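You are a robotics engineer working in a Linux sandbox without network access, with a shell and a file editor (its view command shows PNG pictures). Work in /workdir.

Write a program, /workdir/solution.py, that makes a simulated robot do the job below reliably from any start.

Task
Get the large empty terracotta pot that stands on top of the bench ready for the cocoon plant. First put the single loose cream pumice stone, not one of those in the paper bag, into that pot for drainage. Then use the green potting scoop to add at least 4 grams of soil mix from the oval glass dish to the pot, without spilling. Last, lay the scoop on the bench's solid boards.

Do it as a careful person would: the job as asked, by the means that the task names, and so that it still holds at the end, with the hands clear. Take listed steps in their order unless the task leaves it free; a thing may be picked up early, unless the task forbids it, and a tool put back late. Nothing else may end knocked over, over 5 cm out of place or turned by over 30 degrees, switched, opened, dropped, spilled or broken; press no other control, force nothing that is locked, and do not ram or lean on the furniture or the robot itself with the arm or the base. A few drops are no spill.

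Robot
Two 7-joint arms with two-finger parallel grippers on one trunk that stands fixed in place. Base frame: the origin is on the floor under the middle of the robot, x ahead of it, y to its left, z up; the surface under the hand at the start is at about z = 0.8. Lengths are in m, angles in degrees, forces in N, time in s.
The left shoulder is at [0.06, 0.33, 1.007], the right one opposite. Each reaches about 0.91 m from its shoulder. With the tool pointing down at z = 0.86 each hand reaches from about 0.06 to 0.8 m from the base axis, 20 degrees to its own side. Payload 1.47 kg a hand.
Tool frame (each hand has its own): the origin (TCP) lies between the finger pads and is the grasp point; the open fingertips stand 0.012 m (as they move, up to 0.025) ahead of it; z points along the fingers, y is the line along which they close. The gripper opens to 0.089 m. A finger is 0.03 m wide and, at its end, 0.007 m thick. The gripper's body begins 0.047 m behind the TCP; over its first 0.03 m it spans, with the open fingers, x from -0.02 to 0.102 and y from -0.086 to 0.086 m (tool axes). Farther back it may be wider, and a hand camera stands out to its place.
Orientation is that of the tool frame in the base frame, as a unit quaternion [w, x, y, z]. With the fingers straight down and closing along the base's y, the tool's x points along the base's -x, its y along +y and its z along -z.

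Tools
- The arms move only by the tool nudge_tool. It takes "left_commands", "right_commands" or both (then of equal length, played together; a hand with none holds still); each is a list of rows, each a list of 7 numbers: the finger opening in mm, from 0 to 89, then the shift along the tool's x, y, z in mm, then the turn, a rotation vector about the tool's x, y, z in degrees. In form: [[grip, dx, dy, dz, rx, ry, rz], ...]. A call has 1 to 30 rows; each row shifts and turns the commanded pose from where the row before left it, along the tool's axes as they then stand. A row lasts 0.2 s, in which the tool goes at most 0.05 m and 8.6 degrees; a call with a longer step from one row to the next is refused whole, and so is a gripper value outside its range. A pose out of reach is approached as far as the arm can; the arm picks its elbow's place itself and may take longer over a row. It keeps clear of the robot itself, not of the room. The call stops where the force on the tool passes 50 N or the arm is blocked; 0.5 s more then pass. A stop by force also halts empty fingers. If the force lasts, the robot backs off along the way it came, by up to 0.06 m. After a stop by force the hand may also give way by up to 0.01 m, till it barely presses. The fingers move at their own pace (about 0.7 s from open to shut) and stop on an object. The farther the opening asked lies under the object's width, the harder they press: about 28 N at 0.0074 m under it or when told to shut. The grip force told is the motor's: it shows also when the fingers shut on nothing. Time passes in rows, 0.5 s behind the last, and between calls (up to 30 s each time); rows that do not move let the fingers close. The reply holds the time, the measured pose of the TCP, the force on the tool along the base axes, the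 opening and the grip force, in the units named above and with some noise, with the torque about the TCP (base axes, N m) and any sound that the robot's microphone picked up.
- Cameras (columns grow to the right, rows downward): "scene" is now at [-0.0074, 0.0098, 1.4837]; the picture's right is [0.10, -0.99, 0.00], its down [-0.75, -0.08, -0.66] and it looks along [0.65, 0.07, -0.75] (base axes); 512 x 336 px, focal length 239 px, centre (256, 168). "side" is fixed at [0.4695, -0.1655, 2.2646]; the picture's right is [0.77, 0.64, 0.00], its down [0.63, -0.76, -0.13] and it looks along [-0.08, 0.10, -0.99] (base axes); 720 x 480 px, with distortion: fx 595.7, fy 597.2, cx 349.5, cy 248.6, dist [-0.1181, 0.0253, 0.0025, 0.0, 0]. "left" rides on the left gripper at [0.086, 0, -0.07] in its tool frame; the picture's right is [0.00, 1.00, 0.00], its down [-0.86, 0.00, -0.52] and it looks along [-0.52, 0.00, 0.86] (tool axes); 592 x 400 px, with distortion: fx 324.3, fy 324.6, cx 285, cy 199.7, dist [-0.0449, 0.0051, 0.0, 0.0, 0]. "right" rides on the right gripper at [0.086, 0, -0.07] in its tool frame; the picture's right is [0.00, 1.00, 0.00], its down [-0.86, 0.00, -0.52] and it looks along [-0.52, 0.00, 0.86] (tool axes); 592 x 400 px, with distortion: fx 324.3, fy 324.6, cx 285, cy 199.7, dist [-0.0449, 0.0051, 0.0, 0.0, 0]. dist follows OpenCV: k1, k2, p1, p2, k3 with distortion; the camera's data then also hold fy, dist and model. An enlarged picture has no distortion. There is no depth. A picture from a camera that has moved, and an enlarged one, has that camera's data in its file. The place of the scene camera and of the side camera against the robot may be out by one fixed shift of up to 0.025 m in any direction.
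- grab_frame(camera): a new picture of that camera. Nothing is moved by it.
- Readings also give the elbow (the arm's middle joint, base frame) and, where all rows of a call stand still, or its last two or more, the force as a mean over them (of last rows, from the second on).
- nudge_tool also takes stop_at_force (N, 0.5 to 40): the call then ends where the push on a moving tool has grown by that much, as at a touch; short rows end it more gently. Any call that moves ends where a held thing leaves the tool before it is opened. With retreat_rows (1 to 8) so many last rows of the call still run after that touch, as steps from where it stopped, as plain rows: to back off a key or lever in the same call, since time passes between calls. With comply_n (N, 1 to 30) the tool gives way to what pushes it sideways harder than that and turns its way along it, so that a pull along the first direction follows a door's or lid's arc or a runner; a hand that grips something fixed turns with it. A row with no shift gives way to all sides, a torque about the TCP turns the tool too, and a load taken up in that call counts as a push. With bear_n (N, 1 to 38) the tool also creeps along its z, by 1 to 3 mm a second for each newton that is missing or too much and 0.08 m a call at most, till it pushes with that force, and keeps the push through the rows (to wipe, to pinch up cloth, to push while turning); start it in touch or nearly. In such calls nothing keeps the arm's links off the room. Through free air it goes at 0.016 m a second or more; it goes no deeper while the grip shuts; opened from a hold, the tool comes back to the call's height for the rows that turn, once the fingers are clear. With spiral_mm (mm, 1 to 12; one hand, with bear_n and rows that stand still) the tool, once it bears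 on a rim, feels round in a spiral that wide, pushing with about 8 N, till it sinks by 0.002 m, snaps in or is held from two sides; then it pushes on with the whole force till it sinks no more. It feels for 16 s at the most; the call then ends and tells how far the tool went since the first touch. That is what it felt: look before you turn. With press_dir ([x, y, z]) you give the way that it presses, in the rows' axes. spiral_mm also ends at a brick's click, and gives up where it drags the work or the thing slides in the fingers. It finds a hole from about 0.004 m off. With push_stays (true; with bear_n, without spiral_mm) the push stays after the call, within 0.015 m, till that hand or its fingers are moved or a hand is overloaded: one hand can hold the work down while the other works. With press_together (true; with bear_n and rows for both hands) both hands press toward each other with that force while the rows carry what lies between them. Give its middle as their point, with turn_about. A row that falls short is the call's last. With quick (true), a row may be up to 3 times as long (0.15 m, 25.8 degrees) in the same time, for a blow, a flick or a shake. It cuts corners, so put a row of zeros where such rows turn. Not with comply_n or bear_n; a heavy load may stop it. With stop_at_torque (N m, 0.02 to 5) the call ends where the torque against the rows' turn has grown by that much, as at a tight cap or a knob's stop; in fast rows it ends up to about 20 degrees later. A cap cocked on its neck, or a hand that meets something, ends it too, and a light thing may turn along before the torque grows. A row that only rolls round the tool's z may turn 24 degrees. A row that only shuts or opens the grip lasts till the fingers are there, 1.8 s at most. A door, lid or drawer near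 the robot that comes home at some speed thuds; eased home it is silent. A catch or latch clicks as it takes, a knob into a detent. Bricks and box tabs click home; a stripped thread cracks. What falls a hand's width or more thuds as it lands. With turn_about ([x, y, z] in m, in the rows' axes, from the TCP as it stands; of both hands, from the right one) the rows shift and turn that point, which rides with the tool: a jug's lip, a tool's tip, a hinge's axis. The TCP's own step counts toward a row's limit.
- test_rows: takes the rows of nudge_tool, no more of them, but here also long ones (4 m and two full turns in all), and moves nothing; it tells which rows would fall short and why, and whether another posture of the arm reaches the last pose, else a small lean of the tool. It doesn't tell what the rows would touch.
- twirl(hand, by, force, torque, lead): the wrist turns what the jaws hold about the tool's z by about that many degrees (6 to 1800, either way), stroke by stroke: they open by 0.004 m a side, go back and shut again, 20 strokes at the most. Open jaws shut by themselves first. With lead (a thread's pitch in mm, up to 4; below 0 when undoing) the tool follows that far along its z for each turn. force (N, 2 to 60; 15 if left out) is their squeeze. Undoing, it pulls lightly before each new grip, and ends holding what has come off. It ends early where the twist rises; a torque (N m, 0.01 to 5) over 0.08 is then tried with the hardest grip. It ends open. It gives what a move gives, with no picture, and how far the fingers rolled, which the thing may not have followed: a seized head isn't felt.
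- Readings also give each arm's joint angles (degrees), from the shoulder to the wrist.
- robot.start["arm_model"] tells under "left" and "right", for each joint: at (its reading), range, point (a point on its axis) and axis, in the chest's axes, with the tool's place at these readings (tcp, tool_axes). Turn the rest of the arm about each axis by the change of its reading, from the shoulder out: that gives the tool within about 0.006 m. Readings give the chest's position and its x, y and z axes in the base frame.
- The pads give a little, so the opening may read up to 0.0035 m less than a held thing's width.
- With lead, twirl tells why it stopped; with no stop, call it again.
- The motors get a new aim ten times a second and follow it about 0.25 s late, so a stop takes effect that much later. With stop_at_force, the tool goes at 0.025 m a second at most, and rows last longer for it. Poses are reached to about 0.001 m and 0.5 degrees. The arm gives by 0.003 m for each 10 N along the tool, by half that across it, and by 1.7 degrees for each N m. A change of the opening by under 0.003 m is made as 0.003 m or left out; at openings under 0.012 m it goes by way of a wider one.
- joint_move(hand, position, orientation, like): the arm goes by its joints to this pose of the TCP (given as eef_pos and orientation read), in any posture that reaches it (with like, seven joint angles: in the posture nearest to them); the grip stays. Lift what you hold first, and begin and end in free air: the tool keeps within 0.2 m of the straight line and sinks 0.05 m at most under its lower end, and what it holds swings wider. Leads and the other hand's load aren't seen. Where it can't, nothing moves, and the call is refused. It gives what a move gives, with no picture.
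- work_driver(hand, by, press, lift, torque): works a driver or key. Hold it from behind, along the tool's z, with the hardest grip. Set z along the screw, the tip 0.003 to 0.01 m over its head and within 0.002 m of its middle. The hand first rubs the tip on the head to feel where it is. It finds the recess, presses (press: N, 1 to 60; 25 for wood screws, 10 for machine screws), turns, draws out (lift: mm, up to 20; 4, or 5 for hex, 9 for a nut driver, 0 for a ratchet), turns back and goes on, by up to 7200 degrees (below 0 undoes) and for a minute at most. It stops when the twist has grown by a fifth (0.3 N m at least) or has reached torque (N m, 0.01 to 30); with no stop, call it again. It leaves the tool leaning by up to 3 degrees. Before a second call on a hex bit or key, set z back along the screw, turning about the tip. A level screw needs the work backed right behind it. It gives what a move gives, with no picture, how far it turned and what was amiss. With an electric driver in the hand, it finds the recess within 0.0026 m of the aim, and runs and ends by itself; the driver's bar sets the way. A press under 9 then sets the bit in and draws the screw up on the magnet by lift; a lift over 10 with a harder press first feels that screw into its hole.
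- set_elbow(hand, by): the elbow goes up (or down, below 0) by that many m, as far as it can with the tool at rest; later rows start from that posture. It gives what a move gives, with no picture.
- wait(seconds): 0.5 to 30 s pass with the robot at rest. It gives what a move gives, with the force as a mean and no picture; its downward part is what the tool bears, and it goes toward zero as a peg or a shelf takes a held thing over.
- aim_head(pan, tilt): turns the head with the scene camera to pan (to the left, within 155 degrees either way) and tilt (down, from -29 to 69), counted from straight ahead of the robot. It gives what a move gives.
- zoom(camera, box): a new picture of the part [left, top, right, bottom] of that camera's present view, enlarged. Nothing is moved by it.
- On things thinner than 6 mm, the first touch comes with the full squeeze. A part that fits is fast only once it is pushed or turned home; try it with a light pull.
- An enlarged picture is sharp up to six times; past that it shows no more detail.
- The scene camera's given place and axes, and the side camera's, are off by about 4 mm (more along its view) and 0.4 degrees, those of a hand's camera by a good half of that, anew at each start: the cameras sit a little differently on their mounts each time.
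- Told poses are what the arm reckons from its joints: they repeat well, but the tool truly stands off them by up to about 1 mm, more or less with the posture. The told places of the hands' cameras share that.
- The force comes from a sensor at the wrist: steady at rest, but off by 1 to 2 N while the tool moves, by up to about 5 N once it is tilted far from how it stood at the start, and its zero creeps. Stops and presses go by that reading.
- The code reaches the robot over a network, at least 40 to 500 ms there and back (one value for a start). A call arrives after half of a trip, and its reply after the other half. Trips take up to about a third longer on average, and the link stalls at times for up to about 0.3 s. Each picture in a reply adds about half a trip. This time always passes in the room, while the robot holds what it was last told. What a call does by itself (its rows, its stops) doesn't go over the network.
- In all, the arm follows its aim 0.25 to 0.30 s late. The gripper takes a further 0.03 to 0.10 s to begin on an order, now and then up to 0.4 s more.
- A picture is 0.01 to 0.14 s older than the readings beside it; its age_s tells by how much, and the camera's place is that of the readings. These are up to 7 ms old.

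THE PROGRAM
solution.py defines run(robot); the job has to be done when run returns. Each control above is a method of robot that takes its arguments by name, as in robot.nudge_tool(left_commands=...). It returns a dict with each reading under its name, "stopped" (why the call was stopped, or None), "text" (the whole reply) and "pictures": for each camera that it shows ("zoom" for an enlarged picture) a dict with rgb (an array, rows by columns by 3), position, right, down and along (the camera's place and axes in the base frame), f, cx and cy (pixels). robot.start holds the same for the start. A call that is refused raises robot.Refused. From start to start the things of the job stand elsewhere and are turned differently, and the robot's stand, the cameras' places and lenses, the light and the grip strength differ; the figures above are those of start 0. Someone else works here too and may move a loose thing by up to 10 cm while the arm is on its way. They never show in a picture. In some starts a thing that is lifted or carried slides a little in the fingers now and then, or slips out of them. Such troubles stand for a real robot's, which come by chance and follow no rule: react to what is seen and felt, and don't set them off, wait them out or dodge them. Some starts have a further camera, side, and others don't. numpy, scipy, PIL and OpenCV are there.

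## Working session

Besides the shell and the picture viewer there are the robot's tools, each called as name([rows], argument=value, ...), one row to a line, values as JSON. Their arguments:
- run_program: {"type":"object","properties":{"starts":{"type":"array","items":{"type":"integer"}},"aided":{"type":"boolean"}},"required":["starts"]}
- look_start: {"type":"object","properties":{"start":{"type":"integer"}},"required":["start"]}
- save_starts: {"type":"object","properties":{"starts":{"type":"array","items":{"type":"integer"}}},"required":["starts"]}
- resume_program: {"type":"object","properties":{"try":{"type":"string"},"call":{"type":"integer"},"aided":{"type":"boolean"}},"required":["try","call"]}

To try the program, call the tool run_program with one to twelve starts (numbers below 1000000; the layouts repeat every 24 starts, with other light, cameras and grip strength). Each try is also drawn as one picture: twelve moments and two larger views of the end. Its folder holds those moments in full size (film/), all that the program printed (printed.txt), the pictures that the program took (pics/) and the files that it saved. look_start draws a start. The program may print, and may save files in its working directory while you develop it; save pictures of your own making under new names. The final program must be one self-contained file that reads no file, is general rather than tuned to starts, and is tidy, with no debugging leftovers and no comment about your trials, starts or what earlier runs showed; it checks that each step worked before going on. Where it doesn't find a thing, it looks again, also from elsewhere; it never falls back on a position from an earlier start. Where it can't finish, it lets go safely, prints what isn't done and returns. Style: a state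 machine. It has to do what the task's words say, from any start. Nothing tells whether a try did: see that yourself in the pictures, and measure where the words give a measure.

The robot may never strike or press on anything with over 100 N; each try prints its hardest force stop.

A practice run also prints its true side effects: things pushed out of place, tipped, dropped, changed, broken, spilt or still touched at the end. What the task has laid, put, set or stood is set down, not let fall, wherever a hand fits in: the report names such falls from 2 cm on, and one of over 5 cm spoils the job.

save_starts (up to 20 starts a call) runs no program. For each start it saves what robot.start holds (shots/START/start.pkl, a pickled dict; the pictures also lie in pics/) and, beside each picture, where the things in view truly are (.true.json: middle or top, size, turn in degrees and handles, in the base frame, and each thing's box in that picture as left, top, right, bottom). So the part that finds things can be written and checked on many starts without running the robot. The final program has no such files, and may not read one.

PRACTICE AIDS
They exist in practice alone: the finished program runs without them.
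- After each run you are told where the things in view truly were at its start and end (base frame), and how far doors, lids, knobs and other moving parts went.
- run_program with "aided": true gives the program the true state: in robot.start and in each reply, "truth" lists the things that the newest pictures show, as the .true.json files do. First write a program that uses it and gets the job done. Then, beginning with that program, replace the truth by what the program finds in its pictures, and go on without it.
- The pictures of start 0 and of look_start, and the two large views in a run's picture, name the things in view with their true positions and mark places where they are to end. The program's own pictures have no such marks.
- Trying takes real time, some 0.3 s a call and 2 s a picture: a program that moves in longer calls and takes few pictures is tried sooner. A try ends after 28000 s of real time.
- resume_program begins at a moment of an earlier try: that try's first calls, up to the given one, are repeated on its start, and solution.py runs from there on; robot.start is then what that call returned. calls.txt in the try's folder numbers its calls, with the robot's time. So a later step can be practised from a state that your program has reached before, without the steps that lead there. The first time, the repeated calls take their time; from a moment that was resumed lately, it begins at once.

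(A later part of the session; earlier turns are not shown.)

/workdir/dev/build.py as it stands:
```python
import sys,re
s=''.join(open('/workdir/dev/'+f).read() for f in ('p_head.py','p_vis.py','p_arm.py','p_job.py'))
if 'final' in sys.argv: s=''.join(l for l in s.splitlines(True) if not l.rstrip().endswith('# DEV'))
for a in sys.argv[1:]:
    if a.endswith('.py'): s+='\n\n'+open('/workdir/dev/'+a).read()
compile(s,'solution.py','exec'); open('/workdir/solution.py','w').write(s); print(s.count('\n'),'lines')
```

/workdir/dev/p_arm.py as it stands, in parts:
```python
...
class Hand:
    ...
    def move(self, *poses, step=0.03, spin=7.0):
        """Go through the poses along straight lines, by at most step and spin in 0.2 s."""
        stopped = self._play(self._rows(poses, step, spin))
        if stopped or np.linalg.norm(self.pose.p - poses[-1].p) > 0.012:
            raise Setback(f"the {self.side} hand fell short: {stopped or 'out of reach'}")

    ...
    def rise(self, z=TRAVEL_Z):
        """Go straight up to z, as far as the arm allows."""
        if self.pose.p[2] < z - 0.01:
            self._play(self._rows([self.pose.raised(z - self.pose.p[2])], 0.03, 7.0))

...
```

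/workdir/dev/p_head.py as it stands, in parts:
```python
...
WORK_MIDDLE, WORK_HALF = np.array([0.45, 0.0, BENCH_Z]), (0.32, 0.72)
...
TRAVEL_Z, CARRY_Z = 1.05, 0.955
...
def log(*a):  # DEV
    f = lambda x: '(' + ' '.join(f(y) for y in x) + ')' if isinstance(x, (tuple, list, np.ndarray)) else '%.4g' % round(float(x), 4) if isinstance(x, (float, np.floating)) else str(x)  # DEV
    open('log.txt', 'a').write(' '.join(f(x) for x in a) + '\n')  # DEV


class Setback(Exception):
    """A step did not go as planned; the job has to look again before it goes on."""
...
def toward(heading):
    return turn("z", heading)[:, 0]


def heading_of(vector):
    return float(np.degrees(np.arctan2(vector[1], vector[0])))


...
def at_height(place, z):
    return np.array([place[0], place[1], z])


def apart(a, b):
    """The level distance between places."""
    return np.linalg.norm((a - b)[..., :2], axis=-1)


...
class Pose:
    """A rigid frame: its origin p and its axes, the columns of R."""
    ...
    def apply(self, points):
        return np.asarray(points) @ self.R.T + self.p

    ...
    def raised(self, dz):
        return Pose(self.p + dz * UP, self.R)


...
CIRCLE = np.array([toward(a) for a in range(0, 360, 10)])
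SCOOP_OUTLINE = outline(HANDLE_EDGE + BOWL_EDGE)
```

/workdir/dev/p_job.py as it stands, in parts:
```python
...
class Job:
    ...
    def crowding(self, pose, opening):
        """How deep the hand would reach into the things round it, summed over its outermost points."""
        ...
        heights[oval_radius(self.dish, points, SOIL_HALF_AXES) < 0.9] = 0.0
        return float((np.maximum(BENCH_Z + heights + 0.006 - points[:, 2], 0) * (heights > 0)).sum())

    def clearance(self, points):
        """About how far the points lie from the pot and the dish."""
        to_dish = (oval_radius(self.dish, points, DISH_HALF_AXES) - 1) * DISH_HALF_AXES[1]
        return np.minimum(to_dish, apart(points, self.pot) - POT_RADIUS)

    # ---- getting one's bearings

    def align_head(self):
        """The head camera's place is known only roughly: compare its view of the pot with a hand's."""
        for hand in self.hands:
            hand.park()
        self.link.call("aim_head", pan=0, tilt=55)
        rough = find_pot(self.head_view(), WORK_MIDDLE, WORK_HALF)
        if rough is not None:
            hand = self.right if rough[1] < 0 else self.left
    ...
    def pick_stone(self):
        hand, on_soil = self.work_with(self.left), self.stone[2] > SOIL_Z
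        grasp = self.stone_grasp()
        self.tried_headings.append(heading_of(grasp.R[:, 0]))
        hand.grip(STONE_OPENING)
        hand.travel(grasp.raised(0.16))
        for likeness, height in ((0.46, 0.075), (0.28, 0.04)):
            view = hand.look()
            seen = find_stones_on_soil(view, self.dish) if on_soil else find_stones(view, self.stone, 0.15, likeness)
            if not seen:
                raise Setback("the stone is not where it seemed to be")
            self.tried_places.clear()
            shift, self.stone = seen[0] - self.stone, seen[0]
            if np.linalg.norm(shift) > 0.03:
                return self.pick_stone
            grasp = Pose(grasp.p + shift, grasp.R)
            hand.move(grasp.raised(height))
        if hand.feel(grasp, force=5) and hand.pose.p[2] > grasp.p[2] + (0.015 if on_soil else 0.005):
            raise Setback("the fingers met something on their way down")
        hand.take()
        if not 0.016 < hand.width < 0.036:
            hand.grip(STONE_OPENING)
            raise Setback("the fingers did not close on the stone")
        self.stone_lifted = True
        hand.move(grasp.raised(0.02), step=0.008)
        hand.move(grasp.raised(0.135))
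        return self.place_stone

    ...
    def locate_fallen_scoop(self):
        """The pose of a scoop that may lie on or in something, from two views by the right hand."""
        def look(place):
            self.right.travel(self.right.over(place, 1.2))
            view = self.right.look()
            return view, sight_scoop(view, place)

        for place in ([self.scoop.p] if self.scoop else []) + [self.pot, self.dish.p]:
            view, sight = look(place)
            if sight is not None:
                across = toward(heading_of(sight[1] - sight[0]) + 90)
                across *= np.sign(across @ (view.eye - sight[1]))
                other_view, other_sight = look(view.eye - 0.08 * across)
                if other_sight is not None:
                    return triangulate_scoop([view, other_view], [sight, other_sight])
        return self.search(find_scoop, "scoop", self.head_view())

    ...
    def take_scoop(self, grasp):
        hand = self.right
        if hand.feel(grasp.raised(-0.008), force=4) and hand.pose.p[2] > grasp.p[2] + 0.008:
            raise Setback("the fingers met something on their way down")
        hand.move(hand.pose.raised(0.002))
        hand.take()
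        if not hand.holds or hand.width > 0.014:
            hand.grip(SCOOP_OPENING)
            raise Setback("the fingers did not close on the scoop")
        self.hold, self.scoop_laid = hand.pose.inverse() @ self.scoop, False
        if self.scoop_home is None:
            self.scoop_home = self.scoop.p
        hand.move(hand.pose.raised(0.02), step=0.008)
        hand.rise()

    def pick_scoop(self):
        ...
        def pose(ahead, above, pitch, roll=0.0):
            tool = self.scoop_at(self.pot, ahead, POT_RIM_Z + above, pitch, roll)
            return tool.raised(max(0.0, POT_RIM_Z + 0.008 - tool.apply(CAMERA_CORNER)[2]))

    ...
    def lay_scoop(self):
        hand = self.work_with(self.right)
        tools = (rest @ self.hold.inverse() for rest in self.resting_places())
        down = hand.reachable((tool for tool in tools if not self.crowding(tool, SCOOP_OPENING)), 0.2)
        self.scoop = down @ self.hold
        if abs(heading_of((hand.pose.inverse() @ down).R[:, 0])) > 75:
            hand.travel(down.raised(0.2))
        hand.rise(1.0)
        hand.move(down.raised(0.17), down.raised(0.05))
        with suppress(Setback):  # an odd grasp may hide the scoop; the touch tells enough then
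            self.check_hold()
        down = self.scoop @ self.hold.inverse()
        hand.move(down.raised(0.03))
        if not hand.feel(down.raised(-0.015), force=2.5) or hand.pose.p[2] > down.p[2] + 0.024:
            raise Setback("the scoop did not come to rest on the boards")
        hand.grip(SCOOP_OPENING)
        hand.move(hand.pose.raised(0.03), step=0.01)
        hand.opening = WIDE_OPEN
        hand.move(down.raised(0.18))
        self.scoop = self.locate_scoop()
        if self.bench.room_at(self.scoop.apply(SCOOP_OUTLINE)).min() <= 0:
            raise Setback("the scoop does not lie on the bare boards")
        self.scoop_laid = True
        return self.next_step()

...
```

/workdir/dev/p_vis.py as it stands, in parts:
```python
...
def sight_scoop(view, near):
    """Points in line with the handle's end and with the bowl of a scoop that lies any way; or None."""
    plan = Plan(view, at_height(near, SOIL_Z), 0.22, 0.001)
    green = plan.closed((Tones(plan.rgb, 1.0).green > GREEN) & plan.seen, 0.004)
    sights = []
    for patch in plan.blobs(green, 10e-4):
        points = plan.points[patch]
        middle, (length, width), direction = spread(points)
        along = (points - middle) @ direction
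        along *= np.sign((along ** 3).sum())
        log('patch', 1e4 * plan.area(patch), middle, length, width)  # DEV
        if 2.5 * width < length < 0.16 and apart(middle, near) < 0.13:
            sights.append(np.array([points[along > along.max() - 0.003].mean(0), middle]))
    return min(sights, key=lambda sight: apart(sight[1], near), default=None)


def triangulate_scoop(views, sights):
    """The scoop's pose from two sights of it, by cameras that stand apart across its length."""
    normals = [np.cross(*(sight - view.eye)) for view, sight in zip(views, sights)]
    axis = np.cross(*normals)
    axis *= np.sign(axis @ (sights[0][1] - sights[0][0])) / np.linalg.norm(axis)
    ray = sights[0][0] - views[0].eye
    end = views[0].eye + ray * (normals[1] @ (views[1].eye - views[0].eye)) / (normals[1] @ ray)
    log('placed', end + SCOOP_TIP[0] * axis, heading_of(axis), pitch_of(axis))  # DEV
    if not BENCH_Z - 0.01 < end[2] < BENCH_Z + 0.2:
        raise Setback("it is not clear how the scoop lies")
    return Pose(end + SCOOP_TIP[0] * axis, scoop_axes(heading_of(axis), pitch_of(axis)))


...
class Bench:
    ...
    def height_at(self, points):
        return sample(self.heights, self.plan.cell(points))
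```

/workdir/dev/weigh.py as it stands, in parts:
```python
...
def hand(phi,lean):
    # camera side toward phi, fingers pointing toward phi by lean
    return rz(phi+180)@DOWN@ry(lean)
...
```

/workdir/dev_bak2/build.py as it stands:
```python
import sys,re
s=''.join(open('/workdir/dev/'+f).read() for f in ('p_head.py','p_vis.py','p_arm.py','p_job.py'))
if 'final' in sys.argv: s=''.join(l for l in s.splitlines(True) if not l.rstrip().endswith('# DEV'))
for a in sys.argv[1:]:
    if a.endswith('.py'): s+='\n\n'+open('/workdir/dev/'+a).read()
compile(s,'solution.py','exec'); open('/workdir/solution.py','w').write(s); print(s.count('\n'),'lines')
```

View /tmp/m.png

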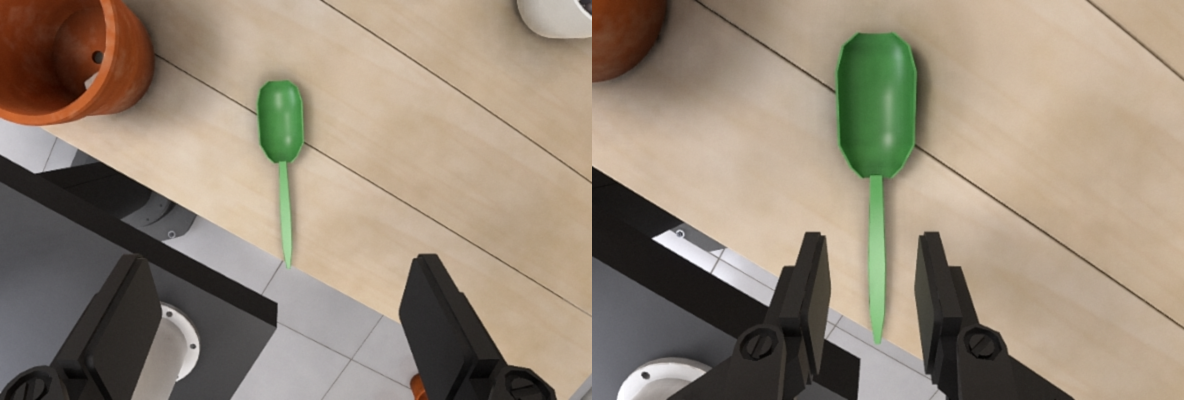

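```bash
cd /workdir/dev; python - <<'E'
def sub(f,a,b,n=1):
    s=open(f).read(); assert s.count(a)==n,(f,a,s.count(a)); open(f,'w').write(s.replace(a,b))
sub('p_job.py','''    # ---- getting one's bearings
''','''    def lift(self, hand, edge, z):
        """Lift a thing with the given edge to z, but first bring it in from the bench's front, low over the boards."""
        low, inward = hand.pose.raised(0.02), np.zeros(3)
        hand.move(low, step=0.008)
        for shift in np.arange(0.01, WORK_MIDDLE[0] - low.p[0], 0.01)[:, None] * toward(0):
            crowded = self.crowding(Pose(low.p + shift, low.R), hand.width) or self.bench.height_at(edge + shift).any()
            if crowded or self.clearance(edge + shift).min() < 0.015:
                break
            inward = shift
        log('inward', inward)  # DEV
        hand.move(Pose(low.p + inward, low.R), Pose(at_height(low.p + inward, z), low.R))

    # ---- getting one's bearings
''')
sub('p_job.py','''        hand.move(grasp.raised(0.02), step=0.008)
        hand.move(grasp.raised(0.135))
''','''        self.lift(hand, self.stone + 0.02 * CIRCLE, grasp.p[2] + 0.135)
''')
sub('p_job.py','''        hand.move(hand.pose.raised(0.02), step=0.008)
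        hand.rise()
''','''        self.lift(hand, self.scoop.apply(SCOOP_OUTLINE), TRAVEL_Z)
''')
sub('p_job.py','''            view, sight = look(place)
            if sight is not None:
                across = toward(heading_of(sight[1] - sight[0]) + 90)
                across *= np.sign(across @ (view.eye - sight[1]))
                other_view, other_sight = look(view.eye - 0.08 * across)
                if other_sight is not None:
                    return place_scoop([view, other_view], [sight, other_sight])
'''.replace('place_scoop','triangulate_scoop'),'''            with suppress(Setback):
                view, sight = look(place)
                across = toward(heading_of(sight[1] - sight[0]) + 90)
                across *= np.sign(across @ (view.eye - sight[1]))
                other_view, other_sight = look(view.eye - 0.08 * across)
                return triangulate_scoop([view, other_view], [sight, other_sight])
''')
sub('p_vis.py','''    return min(sights, key=lambda sight: apart(sight[1], near), default=None)''','''    if not sights:
        raise Setback("the scoop is not there")
    return min(sights, key=lambda sight: apart(sight[1], near))''')
sub('p_vis.py','of a scoop that lies any way; or None."""','of a scoop that lies any way."""')
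E
python build.py
```

```text
1237 lines
```

run_program(starts=[311,194,192,172,305,309])

```text
start 311: the program ran to its end; ended at 161 s after 95 calls; force stops 0; side effects: none; picture: runs/026_start311/film.png
truly, at the start (base frame, m): pumice stone middle [0.463, 0.383, 0.811], turned 78.0 degrees; large terracotta pot middle [0.361, -0.157, 0.849], turned 166.0 degrees; green potting scoop middle [0.346, -0.367, 0.804], turned 33.0 degrees; oval glass dish middle [0.44, 0.1, 0.826], turned -90.0 degrees; potting bench top [0.51, 0.05, 0.8], turned -90.0 degrees; cocoon plant leaf middle [0.578, -0.028, 0.805], turned 40.0 degrees; cocoon plant leaf middle [0.633, 0.041, 0.805], turned -70.0 degrees; shrivelled leaf middle [0.593, -0.182, 0.803], turned -55.0 degrees
truly, at the end (base frame, m): pumice stone middle [0.36, -0.157, 0.818], turned 4.0 degrees; large terracotta pot middle [0.361, -0.157, 0.849], turned 166.0 degrees; green potting scoop middle [0.392, -0.425, 0.804], turned 60.0 degrees; oval glass dish middle [0.44, 0.1, 0.826], turned -90.0 degrees; potting bench top [0.51, 0.05, 0.8], turned -90.0 degrees; lid middle [0.65, 0.605, 0.894], turned -90.0 degrees; pebble cup middle [0.625, -0.495, 0.838], turned -90.0 degrees; fertiliser jar middle [0.65, 0.605, 0.849], turned -90.0 degrees; cream glazed pot middle [0.625, -0.335, 0.858], turned -90.0 degrees; fertiliser saucer middle [0.675, 0.44, 0.809], turned -90.0 degrees; kitchen scale tare button middle [0.559, 0.74, 0.819], slid to -0.0 (shut 0.0, open 0.002)
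truly, parts that move: kitchen scale tare button slides from 0 (shut) to 2 (open) mm: -0 at the start, -0 to -0 on the way, -0 at the end; sprung prong of the tweezer spoon turns from 0 (shut) to 15 (open) degrees: -0 at the start, -0 to -0 on the way, -0 at the end; label drawer slides from 0 (shut) to 320 (open) mm: 0 at the start, 0 to 0 on the way, 0 at the end; tool drawer slides from 0 (shut) to 320 (open) mm: 0 at the start, 0 to 0 on the way, 0 at the end; cloth drawer slides from 0 (shut) to 320 (open) mm: 0 at the start, 0 to 0 on the way, 0 at the end
soil area 38.6 poured 12.7 {'survey': 2}
Done: the stone and the soil mix are in the pot, and the scoop lies on the bench.

start 194: the program ran to its end; ended at 234 s after 133 calls; force stops 0; side effects: none; picture: runs/026_start194/film.png
truly, at the start (base frame, m): pumice stone middle [0.346, 0.275, 0.811], turned -63.0 degrees; large terracotta pot middle [0.45, -0.2, 0.849], turned -90.0 degrees; green potting scoop middle [0.341, -0.435, 0.804], turned -72.0 degrees; oval glass dish middle [0.44, 0.05, 0.826], turned -90.0 degrees; potting bench top [0.51, 0.0, 0.8], turned -90.0 degrees; cream glazed pot middle [0.625, -0.385, 0.858], turned -90.0 degrees; shrivelled leaf middle [0.593, -0.232, 0.803], turned -55.0 degrees; cocoon plant leaf middle [0.622, -0.153, 0.805], turned -140.0 degrees
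truly, at the end (base frame, m): pumice stone middle [0.453, -0.201, 0.817], turned -82.0 degrees; large terracotta pot middle [0.45, -0.2, 0.849], turned -90.0 degrees; green potting scoop middle [0.369, -0.492, 0.804], turned 60.0 degrees; oval glass dish middle [0.44, 0.05, 0.826], turned -90.0 degrees; potting bench top [0.51, 0.0, 0.8], turned -90.0 degrees; lid middle [0.65, 0.555, 0.894], turned -90.0 degrees; pebble cup middle [0.625, -0.545, 0.838], turned -90.0 degrees; cream glazed pot middle [0.625, -0.385, 0.858], turned -90.0 degrees; fertiliser jar middle [0.65, 0.555, 0.849], turned -90.0 degrees; kitchen scale tare button middle [0.559, 0.69, 0.819], slid to -0.0 (shut 0.0, open 0.002); fertiliser saucer middle [0.675, 0.39, 0.809], turned -90.0 degrees
truly, parts that move: kitchen scale tare button slides from 0 (shut) to 2 (open) mm: -0 at the start, -0 to -0 on the way, -0 at the end; tool drawer slides from 0 (shut) to 320 (open) mm: 0 at the start, 0 to 0 on the way, 0 at the end; sprung prong of the tweezer spoon turns from 0 (shut) to 15 (open) degrees: -0 at the start, -0 to -0 on the way, -0 at the end; label drawer slides from 0 (shut) to 320 (open) mm: 0 at the start, 0 to 0 on the way, 0 at the end; cloth drawer slides from 0 (shut) to 320 (open) mm: 0 at the start, 0 to 0 on the way, 0 at the end
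pick_scoop: the right hand lost what it held
lay_scoop: the right hand lost what it held
soil area 31.9 poured 13.6 {'survey': 4, 'pick_scoop': 3, 'recover': 2, 'lay_scoop': 2}
Done: the stone and the soil mix are in the pot, and the scoop lies on the bench.

start 192: the program ran to its end; ended at 252 s after 131 calls; force stops 0; side effects: none; picture: runs/026_start192/film.png
truly, at the start (base frame, m): pumice stone middle [0.36, 0.382, 0.811], turned -6.0 degrees; large terracotta pot middle [0.388, -0.229, 0.849], turned -116.0 degrees; green potting scoop middle [0.402, -0.37, 0.804], turned 9.0 degrees; oval glass dish middle [0.39, 0.1, 0.826], turned -90.0 degrees; potting bench top [0.46, 0.05, 0.8], turned -90.0 degrees; cocoon plant leaf middle [0.528, -0.027, 0.805], turned 40.0 degrees; cocoon plant leaf middle [0.583, 0.041, 0.805], turned -70.0 degrees; sprung prong of the tweezer spoon middle [0.565, 0.261, 0.805], turned to -0.0 degrees (shut 0.0, open 15.0); tool drawer middle [0.416, 0.05, 0.705], slid to 0.0 (shut 0.0, open 0.32); cocoon plant leaf middle [0.572, -0.103, 0.805], turned -140.0 degrees; tweezer spoon middle [0.581, 0.285, 0.805], turned 70.0 degrees; cream glazed pot middle [0.575, -0.335, 0.858], turned -90.0 degrees; shrivelled leaf middle [0.543, -0.182, 0.803], turned -55.0 degrees
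truly, at the end (base frame, m): pumice stone middle [0.376, -0.239, 0.815], turned -86.0 degrees; large terracotta pot middle [0.388, -0.229, 0.849], turned -116.0 degrees; green potting scoop middle [0.4, -0.371, 0.804], turned 29.0 degrees; oval glass dish middle [0.39, 0.1, 0.826], turned -90.0 degrees; potting bench top [0.46, 0.05, 0.8], turned -90.0 degrees; lid middle [0.6, 0.605, 0.894], turned -90.0 degrees; pebble cup middle [0.575, -0.495, 0.838], turned -90.0 degrees; fertiliser jar middle [0.6, 0.605, 0.849], turned -90.0 degrees; cream glazed pot middle [0.609, -0.328, 0.858], turned -87.0 degrees; fertiliser saucer middle [0.625, 0.44, 0.809], turned -90.0 degrees; kitchen scale tare button middle [0.509, 0.74, 0.819], slid to -0.0 (shut 0.0, open 0.002); tweezer spoon middle [0.581, 0.285, 0.805], turned 70.0 degrees; moisture meter middle [0.675, -0.668, 0.813], turned -90.0 degrees; pot saucer middle [0.575, -0.71, 0.81], turned -90.0 degrees; sprung prong of the tweezer spoon middle [0.565, 0.261, 0.805], turned to -0.0 degrees (shut 0.0, open 15.0)
truly, parts that move: sprung prong of the tweezer spoon turns from 0 (shut) to 15 (open) degrees: -0 at the start, -0 to -0 on the way, -0 at the end; tool drawer slides from 0 (shut) to 320 (open) mm: 0 at the start, 0 to 0 on the way, 0 at the end; kitchen scale tare button slides from 0 (shut) to 2 (open) mm: -0 at the start, -0 to -0 on the way, -0 at the end; label drawer slides from 0 (shut) to 320 (open) mm: 0 at the start, 0 to 0 on the way, 0 at the end; cloth drawer slides from 0 (shut) to 320 (open) mm: 0 at the start, 0 to 0 on the way, 0 at the end
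pick_scoop: the right hand lost what it held
pick_scoop: the right hand lost what it held
soil area 32.3 poured 13.0 {'survey': 4, 'pick_scoop': 3, 'recover': 2}
Done: the stone and the soil mix are in the pot, and the scoop lies on the bench.

start 172: the program ran to its end; ended at 188 s after 114 calls; force stops 0; side effects: none; picture: runs/026_start172/film.png
truly, at the start (base frame, m): pumice stone middle [0.514, 0.363, 0.811], turned 177.0 degrees; large terracotta pot middle [0.418, -0.123, 0.849], turned -176.0 degrees; green potting scoop middle [0.348, -0.296, 0.804], turned 154.0 degrees; oval glass dish middle [0.398, 0.137, 0.826], turned -90.0 degrees; potting bench top [0.51, 0.05, 0.8], turned -90.0 degrees; shrivelled leaf middle [0.593, -0.182, 0.803], turned -55.0 degrees; cream glazed pot middle [0.625, -0.335, 0.858], turned -90.0 degrees; cocoon plant leaf middle [0.578, -0.028, 0.805], turned 40.0 degrees; cocoon plant leaf middle [0.622, -0.103, 0.805], turned -140.0 degrees
truly, at the end (base frame, m): pumice stone middle [0.447, -0.112, 0.815], turned 177.0 degrees; large terracotta pot middle [0.418, -0.123, 0.849], turned -176.0 degrees; green potting scoop middle [0.384, -0.341, 0.804], turned 60.0 degrees; oval glass dish middle [0.398, 0.137, 0.826], turned -90.0 degrees; potting bench top [0.51, 0.05, 0.8], turned -90.0 degrees; lid middle [0.65, 0.605, 0.894], turned -90.0 degrees; pebble cup middle [0.625, -0.495, 0.838], turned -90.0 degrees; fertiliser jar middle [0.65, 0.605, 0.849], turned -90.0 degrees; cream glazed pot middle [0.625, -0.335, 0.858], turned -90.0 degrees; fertiliser saucer middle [0.675, 0.44, 0.809], turned -90.0 degrees; kitchen scale tare button middle [0.559, 0.74, 0.819], slid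 to -0.0 (shut 0.0, open 0.002)
truly, parts that move: kitchen scale tare button slides from 0 (shut) to 2 (open) mm: -0 at the start, -0 to -0 on the way, -0 at the end; tool drawer slides from 0 (shut) to 320 (open) mm: 0 at the start, 0 to 0 on the way, 0 at the end; sprung prong of the tweezer spoon turns from 0 (shut) to 15 (open) degrees: -0 at the start, -0 to -0 on the way, -0 at the end; label drawer slides from 0 (shut) to 320 (open) mm: 0 at the start, 0 to 0 on the way, 0 at the end; cloth drawer slides from 0 (shut) to 320 (open) mm: 0 at the start, 0 to 0 on the way, 0 at the end
pick_scoop: the right hand lost what it held
soil area 35.2 poured 12.6 {'survey': 3, 'pick_scoop': 2}
Done: the stone and the soil mix are in the pot, and the scoop lies on the bench.

start 305: the program ran to its end; ended at 141 s after 85 calls; force stops 0; side effects: none; picture: runs/026_start305/film.png
truly, at the start (base frame, m): pumice stone middle [0.237, 0.481, 0.811], turned 87.0 degrees; large terracotta pot middle [0.34, -0.113, 0.849], turned 61.0 degrees; green potting scoop middle [0.456, -0.362, 0.804], turned -78.0 degrees; oval glass dish middle [0.39, 0.15, 0.826], turned -90.0 degrees; potting bench top [0.46, 0.1, 0.8], turned -90.0 degrees; shrivelled leaf middle [0.543, -0.132, 0.803], turned -55.0 degrees; cream glazed pot middle [0.575, -0.285, 0.858], turned -90.0 degrees; cocoon plant leaf middle [0.572, -0.053, 0.805], turned -140.0 degrees; cocoon plant leaf middle [0.528, 0.023, 0.805], turned 40.0 degrees; cocoon plant leaf middle [0.583, 0.091, 0.805], turned -70.0 degrees; sprung prong of the tweezer spoon middle [0.565, 0.311, 0.805], turned to -0.0 degrees (shut 0.0, open 15.0)
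truly, at the end (base frame, m): pumice stone middle [0.309, -0.125, 0.816], turned -165.0 degrees; large terracotta pot middle [0.34, -0.113, 0.849], turned 61.0 degrees; green potting scoop middle [0.418, -0.359, 0.804], turned 60.0 degrees; oval glass dish middle [0.39, 0.15, 0.826], turned -90.0 degrees; potting bench top [0.46, 0.1, 0.8], turned -90.0 degrees; lid middle [0.6, 0.655, 0.894], turned -90.0 degrees; pebble cup middle [0.575, -0.445, 0.838], turned -90.0 degrees; fertiliser jar middle [0.6, 0.655, 0.849], turned -90.0 degrees; fertiliser saucer middle [0.625, 0.49, 0.809], turned -90.0 degrees; cream glazed pot middle [0.575, -0.285, 0.858], turned -90.0 degrees; pot saucer middle [0.575, -0.66, 0.81], turned -90.0 degrees; tweezer spoon middle [0.581, 0.335, 0.805], turned 70.0 degrees; sprung prong of the tweezer spoon middle [0.565, 0.311, 0.805], turned to -0.0 degrees (shut 0.0, open 15.0); moisture meter middle [0.675, -0.618, 0.813], turned -90.0 degrees
truly, parts that move: sprung prong of the tweezer spoon turns from 0 (shut) to 15 (open) degrees: -0 at the start, -0 to -0 on the way, -0 at the end; label drawer slides from 0 (shut) to 320 (open) mm: 0 at the start, 0 to 0 on the way, 0 at the end; kitchen scale tare button slides from 0 (shut) to 2 (open) mm: -0 at the start, -0 to -0 on the way, -0 at the end; tool drawer slides from 0 (shut) to 320 (open) mm: 0 at the start, 0 to 0 on the way, 0 at the end; cloth drawer slides from 0 (shut) to 320 (open) mm: 0 at the start, 0 to 0 on the way, 0 at the end
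soil area 36.0 poured 12.4 {'survey': 2}
Done: the stone and the soil mix are in the pot, and the scoop lies on the bench.

start 309: the program ran to its end; ended at 160 s after 95 calls; force stops 0; side effects: none; picture: runs/026_start309/film.png
truly, at the start (base frame, m): pumice stone middle [0.301, 0.503, 0.811], turned 88.0 degrees; large terracotta pot middle [0.409, -0.197, 0.849], turned 39.0 degrees; green potting scoop middle [0.286, -0.397, 0.804], turned 57.0 degrees; oval glass dish middle [0.353, 0.151, 0.826], turned -93.0 degrees; potting bench top [0.46, 0.05, 0.8], turned -90.0 degrees; cocoon plant leaf middle [0.528, -0.028, 0.805], turned 40.0 degrees; cocoon plant leaf middle [0.583, 0.041, 0.805], turned -70.0 degrees; sprung prong of the tweezer spoon middle [0.565, 0.261, 0.805], turned to -0.0 degrees (shut 0.0, open 15.0); cocoon plant leaf middle [0.572, -0.103, 0.805], turned -140.0 degrees; tool drawer middle [0.416, 0.05, 0.705], slid to 0.0 (shut 0.0, open 0.32); shrivelled leaf middle [0.543, -0.182, 0.803], turned -55.0 degrees; tweezer spoon middle [0.581, 0.285, 0.805], turned 70.0 degrees; cream glazed pot middle [0.575, -0.335, 0.858], turned -90.0 degrees
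truly, at the end (base frame, m): pumice stone middle [0.399, -0.216, 0.818], turned 56.0 degrees; large terracotta pot middle [0.409, -0.197, 0.849], turned 39.0 degrees; green potting scoop middle [0.328, -0.418, 0.804], turned 60.0 degrees; oval glass dish middle [0.353, 0.151, 0.826], turned -93.0 degrees; potting bench top [0.46, 0.05, 0.8], turned -90.0 degrees; lid middle [0.6, 0.605, 0.894], turned -90.0 degrees; pebble cup middle [0.575, -0.495, 0.838], turned -90.0 degrees; fertiliser jar middle [0.6, 0.605, 0.849], turned -90.0 degrees; cream glazed pot middle [0.575, -0.335, 0.858], turned -90.0 degrees; fertiliser saucer middle [0.625, 0.44, 0.809], turned -90.0 degrees; kitchen scale tare button middle [0.509, 0.74, 0.819], slid to -0.0 (shut 0.0, open 0.002); moisture meter middle [0.675, -0.668, 0.813], turned -90.0 degrees; tweezer spoon middle [0.581, 0.285, 0.805], turned 70.0 degrees; pot saucer middle [0.575, -0.71, 0.81], turned -90.0 degrees; sprung prong of the tweezer spoon middle [0.565, 0.261, 0.805], turned to -0.0 degrees (shut 0.0, open 15.0)
truly, parts that move: sprung prong of the tweezer spoon turns from 0 (shut) to 15 (open) degrees: -0 at the start, -0 to -0 on the way, -0 at the end; tool drawer slides from 0 (shut) to 320 (open) mm: 0 at the start, 0 to 0 on the way, 0 at the end; kitchen scale tare button slides from 0 (shut) to 2 (open) mm: -0 at the start, -0 to -0 on the way, -0 at the end; label drawer slides from 0 (shut) to 320 (open) mm: 0 at the start, 0 to 0 on the way, 0 at the end; cloth drawer slides from 0 (shut) to 320 (open) mm: 0 at the start, 0 to 0 on the way, 0 at the end
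soil area 33.8 poured 13.3 {'survey': 2}
Done: the stone and the soil mix are in the pot, and the scoop lies on the bench.
```

```bash
cd /workdir/dev; wc -l p_*.py; cat p_head.py; cat ../runs/026_start192/log.txt | head -80
```

```text
  213 p_arm.py
  158 p_head.py
  502 p_job.py
  364 p_vis.py
 1237 total
"""Put the pumice stone into the terracotta pot, add a scoop of soil mix, lay the scoop down.

The job is a state machine (class Job). The head camera finds things roughly; a hand camera
looks again just before each approach, and each step is checked before the next begins.
Lengths are in metres, angles in degrees, and places in the base frame.
"""
from collections import Counter
from contextlib import suppress
from itertools import product

import cv2
import numpy as np
from scipy import ndimage
from scipy.optimize import least_squares
from scipy.spatial.transform import Rotation

UP = np.array([0.0, 0.0, 1.0])

# The bench, and the part of it that is searched.
BENCH_Z = 0.8
WORK_MIDDLE, WORK_HALF = np.array([0.45, 0.0, BENCH_Z]), (0.32, 0.72)
TALLEST_CLUTTER = 0.12

# The stone, the pot (its profile gives heights and outer radii) and the dish with the soil.
STONE_MIDDLE = 0.011  # over what it lies on
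POT_PROFILE = np.array([(0.0, 0.044), (0.078, 0.0575), (0.08, 0.0615), (0.098, 0.063)])
POT_FLOOR_Z, POT_RIM_Z, POT_RADIUS = BENCH_Z + 0.004, BENCH_Z + 0.098, 0.063
SOIL_Z, SOIL_HALF_AXES = BENCH_Z + 0.04, np.array([0.14, 0.092, 0.0])
DISH_RIM_Z, DISH_HALF_AXES = BENCH_Z + 0.052, np.array([0.16, 0.112, 0.0])

# The scoop. Its frame lies at the middle of its length: x toward the bowl's tip, z out of the bowl.
HANDLE_EDGE = [(-0.095, 0.0015), (-0.085, 0.0035), (-0.07, 0.005), (-0.035, 0.0055), (0.02, 0.0038)]
BOWL_EDGE = [(0.0205, 0.006), (0.024, 0.0135), (0.04, 0.021), (0.078, 0.021), (0.09, 0.017), (0.095, 0.007)]
SCOOP_TIP = np.array([0.095, 0.0, 0.0])
SCOOP_REST_Z, SCOOP_REST_PITCH = BENCH_Z + 0.0112, 5.0
GREEN = 0.16  # the least Tones.green of its paint
# How far a guess at its pose may be out: along its x, y and z, and about them.
SLACK_ON_BOARDS = np.array([0.01, 0.01, 0.001, 1, 1, 6])
SLACK_IN_HAND = np.array([0.012, 0.002, 0.004, 3, 6, 1.5])

# Points of a hand, in its tool's frame, and openings of the fingers.
CAMERA, CAMERA_CORNER, KNUCKLES = np.array([(0.086, 0, -0.07), (0.102, 0, -0.047), (0, 0, -0.044)])
FINGERTIPS = 0.0245
WIDE_OPEN, STONE_OPENING, SCOOP_OPENING = 0.089, 0.055, 0.034

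# How things are held and carried.
SCOOP_GRASP, SCOOP_LEANS = (-0.003, 0.0), (26, 19, 12, 4)  # to dig: the fingertips' x and y on it, the hand's lean
SPARE_GRASPS, SPARE_LEANS = ((-0.03, 0.0), (-0.05, 0.0), (-0.07, 0.0), (0.06, 0.017), (0.06, -0.017)), (-4, -12)
SCOOP_HEADING = 120.0  # while digging and pouring
TRAVEL_Z, CARRY_Z = 1.05, 0.955
STROKES = [(0.823, 0.0), (0.82, 0.025), (0.82, -0.025)]  # through the soil: the tip's z, and how far aside

# The stone and the soil are measured by the area that they cover (square metres).
STONE_IN_POT = 2e-4
EMPTY = 0.3e-4  # of the scoop's bowl: less than one grain
ENOUGH = 11e-4  # of the scoop's bowl: about 8 g
ENOUGH_IN_POT = 20e-4  # of the pot's floor: over 5 g

# How often a state may be entered before the job is given up.
PATIENCE = 8
MORE_PATIENCE = {"find_stone": 12, "pick_stone": 14, "survey": 24, "recover": 20}


def log(*a):  # DEV
    f = lambda x: '(' + ' '.join(f(y) for y in x) + ')' if isinstance(x, (tuple, list, np.ndarray)) else '%.4g' % round(float(x), 4) if isinstance(x, (float, np.floating)) else str(x)  # DEV
    open('log.txt', 'a').write(' '.join(f(x) for x in a) + '\n')  # DEV


class Setback(Exception):
    """A step did not go as planned; the job has to look again before it goes on."""


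class Refusal(Setback):
    """The robot refused a call, and nothing has moved."""


# ---------------------------------------------------------------- geometry

def turn(axis, degrees):
    return Rotation.from_euler(axis, degrees, degrees=True).as_matrix()


def toward(heading):
    return turn("z", heading)[:, 0]


def heading_of(vector):
    return float(np.degrees(np.arctan2(vector[1], vector[0])))


def pitch_of(direction):
    return float(np.degrees(np.arcsin(direction[2])))


def at_height(place, z):
    return np.array([place[0], place[1], z])


def apart(a, b):
    """The level distance between places."""
    return np.linalg.norm((a - b)[..., :2], axis=-1)


def grid(middle, half, step):
    """Level points, step apart, up to half (one length, or one for x and one for y) from middle."""
    xs, ys = (np.arange(-round(h / step), round(h / step) + 1) * step for h in np.broadcast_to(half, 2))
    return np.stack(np.meshgrid(xs, ys, [0.0], indexing="ij"), -1)[:, :, 0] + middle


class Pose:
    """A rigid frame: its origin p and its axes, the columns of R."""

    def __init__(self, p, R):
        self.p, self.R = np.array(p, float), np.array(R, float)

    def __matmul__(self, other):
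        return Pose(self.apply(other.p), self.R @ other.R)

    def apply(self, points):
        return np.asarray(points) @ self.R.T + self.p

    def inverse(self):
        return Pose(-self.R.T @ self.p, self.R.T)

    def raised(self, dz):
        return Pose(self.p + dz * UP, self.R)


def tool_axes(heading, lean=0.0):
    """Fingers down and the camera toward heading; lean swings the fingertips that way too."""
    return turn("z", heading + 180) @ np.diag([-1.0, 1.0, -1.0]) @ turn("y", lean)


def scoop_axes(heading, pitch, roll=0.0):
    return turn("z", heading) @ turn("y", -pitch) @ turn("x", roll)


def lying_scoop(place, heading):
    return Pose(at_height(place, SCOOP_REST_Z), scoop_axes(heading, SCOOP_REST_PITCH))


def oval_radius(frame, points, half_axes):
    """How far out the points lie in a level oval round the frame's origin: 1 at its edge."""
    return np.linalg.norm(frame.inverse().apply(points)[..., :2] / half_axes[:2], axis=-1)


def outline(edge, spacing=0.002):
    """Evenly spaced points round a flat, symmetric shape, given one of its halves."""
    corners = np.array(edge + [(s, -w) for s, w in edge[::-1]] + edge[:1])
    along = np.r_[0, np.cumsum(np.linalg.norm(np.diff(corners, axis=0), axis=1))]
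    marks = np.arange(0, along[-1], spacing)
    return np.stack([np.interp(marks, along, corners[:, 0]), np.interp(marks, along, corners[:, 1]), 0 * marks], 1)


CIRCLE = np.array([toward(a) for a in range(0, 360, 10)])
SCOOP_OUTLINE = outline(HANDLE_EDGE + BOWL_EDGE)


== align_head 0
  joint t 3.4 left (0.4394 0.5004 1.16) w 0.0888 (-5 -10 -16 95 -3 94 -22) None
  joint t 6.8 right (0.44 -0.4999 1.16) w 0.0888 (6 -10 -26 95 -4 94 -20) None
pot 0.8264 (0.3875 -0.224 0.898)
  joint t 11.9 right (0.3396 -0.2393 1.081) w 0.0888 (17 -58 1 149 1 64 -0) None
pot 1 (0.3892 -0.2317 0.898)
shift (0.0016 -0.0076 0)
== survey 11.9
  joint t 14.9 right (0.44 -0.5002 1.16) w 0.0888 (3 -10 -24 95 -4 94 -21) None
pot 0.8387 (0.3891 -0.2315 0.898)
dish 0.8831 (0.386 0.1 0.84) 90
scoop 0.8755 (0.416 -0.376 0.8112) 5
== find_stone 14.9
stones (0.8764 (0.3562 0.3785)) (0.4339 (0.7083 0.2191)) (0.4045 (0.7092 0.1623))
== pick_stone 14.9
  nudge t 19.6 left (0.4396 0.5 1.16) w 0.0549 F (0.4 0.1 -0.1) (-5 -10 -16 95 -3 94 -22) None
  joint t 21.6 left (0.3563 0.3785 1.05) w 0.0549 (-5 -35 -3 135 -2 81 -13) None
  nudge t 23.2 left (0.3566 0.3787 0.9872) w 0.0549 F (0.2 0.1 0.2) (-5 -35 -4 145 -2 70 -13) None
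stones (0.9159 (0.362 0.3824)) (0.2325 (0.42 0.2216)) (0.0614 (0.374 0.2361))
  nudge t 25.4 left (0.3615 0.3817 0.9011) w 0.0549 F (0.2 0 -0.3) (-5 -28 -4 155 -3 53 -14) None
stones (0.8478 (0.3633 0.3819)) (0.1916 (0.2367 0.5085)) (0.1282 (0.2313 0.2713))
  nudge t 27.4 left (0.3628 0.382 0.866) w 0.0549 F (0.2 -0.2 -0.1) (-5 -23 -5 157 -3 46 -13) None
  nudge t 30.4 left (0.3643 0.3822 0.8267) w 0.0549 F (0.1 0.4 -0.4) (-5 -17 -5 160 -3 36 -13) None
  nudge t 31.9 left (0.3643 0.3822 0.8275) w 0.0231 F (0 0 -0.1) (-5 -17 -5 160 -3 36 -13) None
  nudge t 33.5 left (0.3645 0.3824 0.8478) w 0.0231 F (0.1 0.2 0.3) (-5 -21 -5 159 -3 41 -13) None
inward (0.08 0 0)
  nudge t 35.9 left (0.444 0.3823 0.9612) w 0.0227 F (0.2 -0.1 0) (-4 -16 -4 134 -1 61 -12) None
== place_stone 35.9
  nudge t 41.1 left (0.3887 -0.2317 0.965) w 0.0227 F (0 0.2 0.2) (44 41 28 63 -18 80 9) None
pot 0.7556 (0.3915 -0.2317 0.898)
  nudge t 43.3 left (0.3912 -0.2315 0.9331) w 0.0227 F (-0.1 0.2 -0.5) (43 42 27 66 -18 76 9) None
  nudge t 47.9 left (0.3912 -0.2315 0.8652) w 0.0227 F (0 0.2 -0.2) (42 45 26 73 -20 66 10) None
  nudge t 49.3 left (0.3911 -0.2314 0.8651) w 0.0293 F (0 0.3 -0.3) (42 45 26 73 -20 66 10) None
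  nudge t 51.2 left (0.3905 -0.2312 0.9638) w 0.0293 F (0.3 0 -0.4) (44 41 27 62 -17 80 8) None
== check_stone 51.2
  nudge t 52.4 left (0.3911 -0.2311 0.9795) w 0.0293 F (-0.1 0.3 -0.5) (44 41 27 60 -17 83 8) None
  nudge t 53.9 left (0.3912 -0.2309 0.9804) w 0.0888 F (0.1 0.2 -0.1) (44 41 27 59 -17 83 8) None
  nudge t 55.7 left (0.3904 -0.231 1.05) w 0.0888 F (0.3 0.3 0.4) (50 47 25 38 -18 98 6) None
  joint t 58.3 left (0.3661 -0.1883 1.05) w 0.0888 (38 7 23 104 -4 46 2) None
  nudge t 59.6 left (0.3659 -0.1892 1.021) w 0.0888 F (0.9 -0.2 0) (38 8 22 108 -6 41 4) None
pot 1 (0.3907 -0.2301 0.898)
stone area 6.098
== survey 59.6
  nudge t 62 left (0.3656 -0.1887 1.05) w 0.0888 F (1 -0.1 -0.3) (38 7 23 104 -5 46 3) None
  joint t 64.2 left (0.4386 0.501 1.159) w 0.0888 (3 -10 -24 95 -4 94 -20) None
pot 0.8367 (0.3892 -0.2319 0.898)
dish 0.8772 (0.386 0.1 0.84) 90
scoop 0.8838 (0.414 -0.376 0.8112) 5
== pick_scoop 64.2
lean 26
  nudge t 67.3 right (0.4402 -0.5 1.16) w 0.0888 F (-0.1 -0.2 0) (3 -10 -24 95 -4 94 -20) None
  joint t 69.5 right (0.3999 -0.3766 1.05) w 0.0888 (-3 -48 -7 151 1 52 -14) None
  nudge t 70.7 right (0.4008 -0.3785 1.031) w 0.0888 F (-1 0.4 0.1) (-3 -48 -8 154 1 48 -14) None
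scoop 0.9444 (0.404 -0.372 0.8112) 10
scoop at (0.4022 -0.3719 0.8112) 10.06
  nudge t 73.5 right (0.388 -0.374 0.9) w 0.0335 F (-0.6 0 -0.6) (0 -40 -15 172 1 23 -24) None
scoop 0.9338 (0.4022 -0.3719 0.8112) 10
scoop at (0.4014 -0.3718 0.8112) 9.867
  nudge t 75.8 right (0.3886 -0.3739 0.8607) w 0.0335 F (-0.7 -0.2 -0.4) (4 -31 -17 174 3 12 -26) None
  nudge t 79 right (0.3877 -0.3747 0.8278) w 0.0335 F (-1 0.3 0.8) (14 -23 -27 176 6 1 -30) stopped in row 10 (right hand): the force on the tool changed by as much as was asked; the commanded pose now lies on the row's line, as far along as the tool got
  nudge t 80.2 right (0.3875 -0.3749 0.8302) w 0.0335 F (-0.5 0.3 -0.5) (12 -23 -26 176 6 2 -30) None
  nudge t 81.9 right (0.3878 -0.3737 0.8302) w 0.01 F (-0.5 0.3 -0.2) (12 -23 -26 176 6 2 -30) None
  nudge t 83.5 right (0.3879 -0.3743 0.8498) w 0.01 F (-0.5 0.4 -0.3) (6 -29 -20 175 4 8 -28) None
inward (0.06 0 0)
  nudge t 85.3 right (0.4479 -0.3742 0.9026) w 0 F (-0.3 0.2 -0.1) (9 -25 -19 162 3 18 -23) stopped in row 4 (right hand): the held thing left the tool; the commanded pose is now the measured one
!! the right hand lost what it held
== recover 85.3
  nudge t 86.7 right (0.4474 -0.3747 0.9602) w 0 F (-0.3 0.2 0.1) (5 -32 -15 156 1 30 -20) None
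  nudge t 88.5 right (0.4474 -0.3742 0.9607) w 0.0888 F (-0.6 0.4 -0.4) (5 -32 -15 156 1 30 -20) None
== survey 88.5
  nudge t 90.1 right (0.4474 -0.3744 1.049) w 0.0888 F (-0.9 0.4 -0.3) (4 -37 -13 145 -0 47 -17) None
  joint t 92.3 right (0.4392 -0.5 1.16) w 0.0888 (-0 -10 -21 95 -4 94 -21) None
pot 0.8374 (0.3891 -0.2313 0.898)
dish 0.8867 (0.386 0.1 0.84) 90
scoop 0.8865 (0.446 -0.378 0.8112) 10
== pick_scoop 92.3
lean 26
  nudge t 95.3 right (0.4402 -0.5002 1.16) w 0.0888 F (-0.1 0.1 0.1) (0 -10 -21 95 -4 94 -21) None
  joint t 97.4 right (0.4325 -0.38 1.051) w 0.0888 (-1 -40 -9 146 3 49 -21) None
  nudge t 98.6 right (0.4323 -0.3812 1.03) w 0.0888 F (-0.6 0.2 -0.2) (-1 -40 -10 149 3 45 -21) None
```

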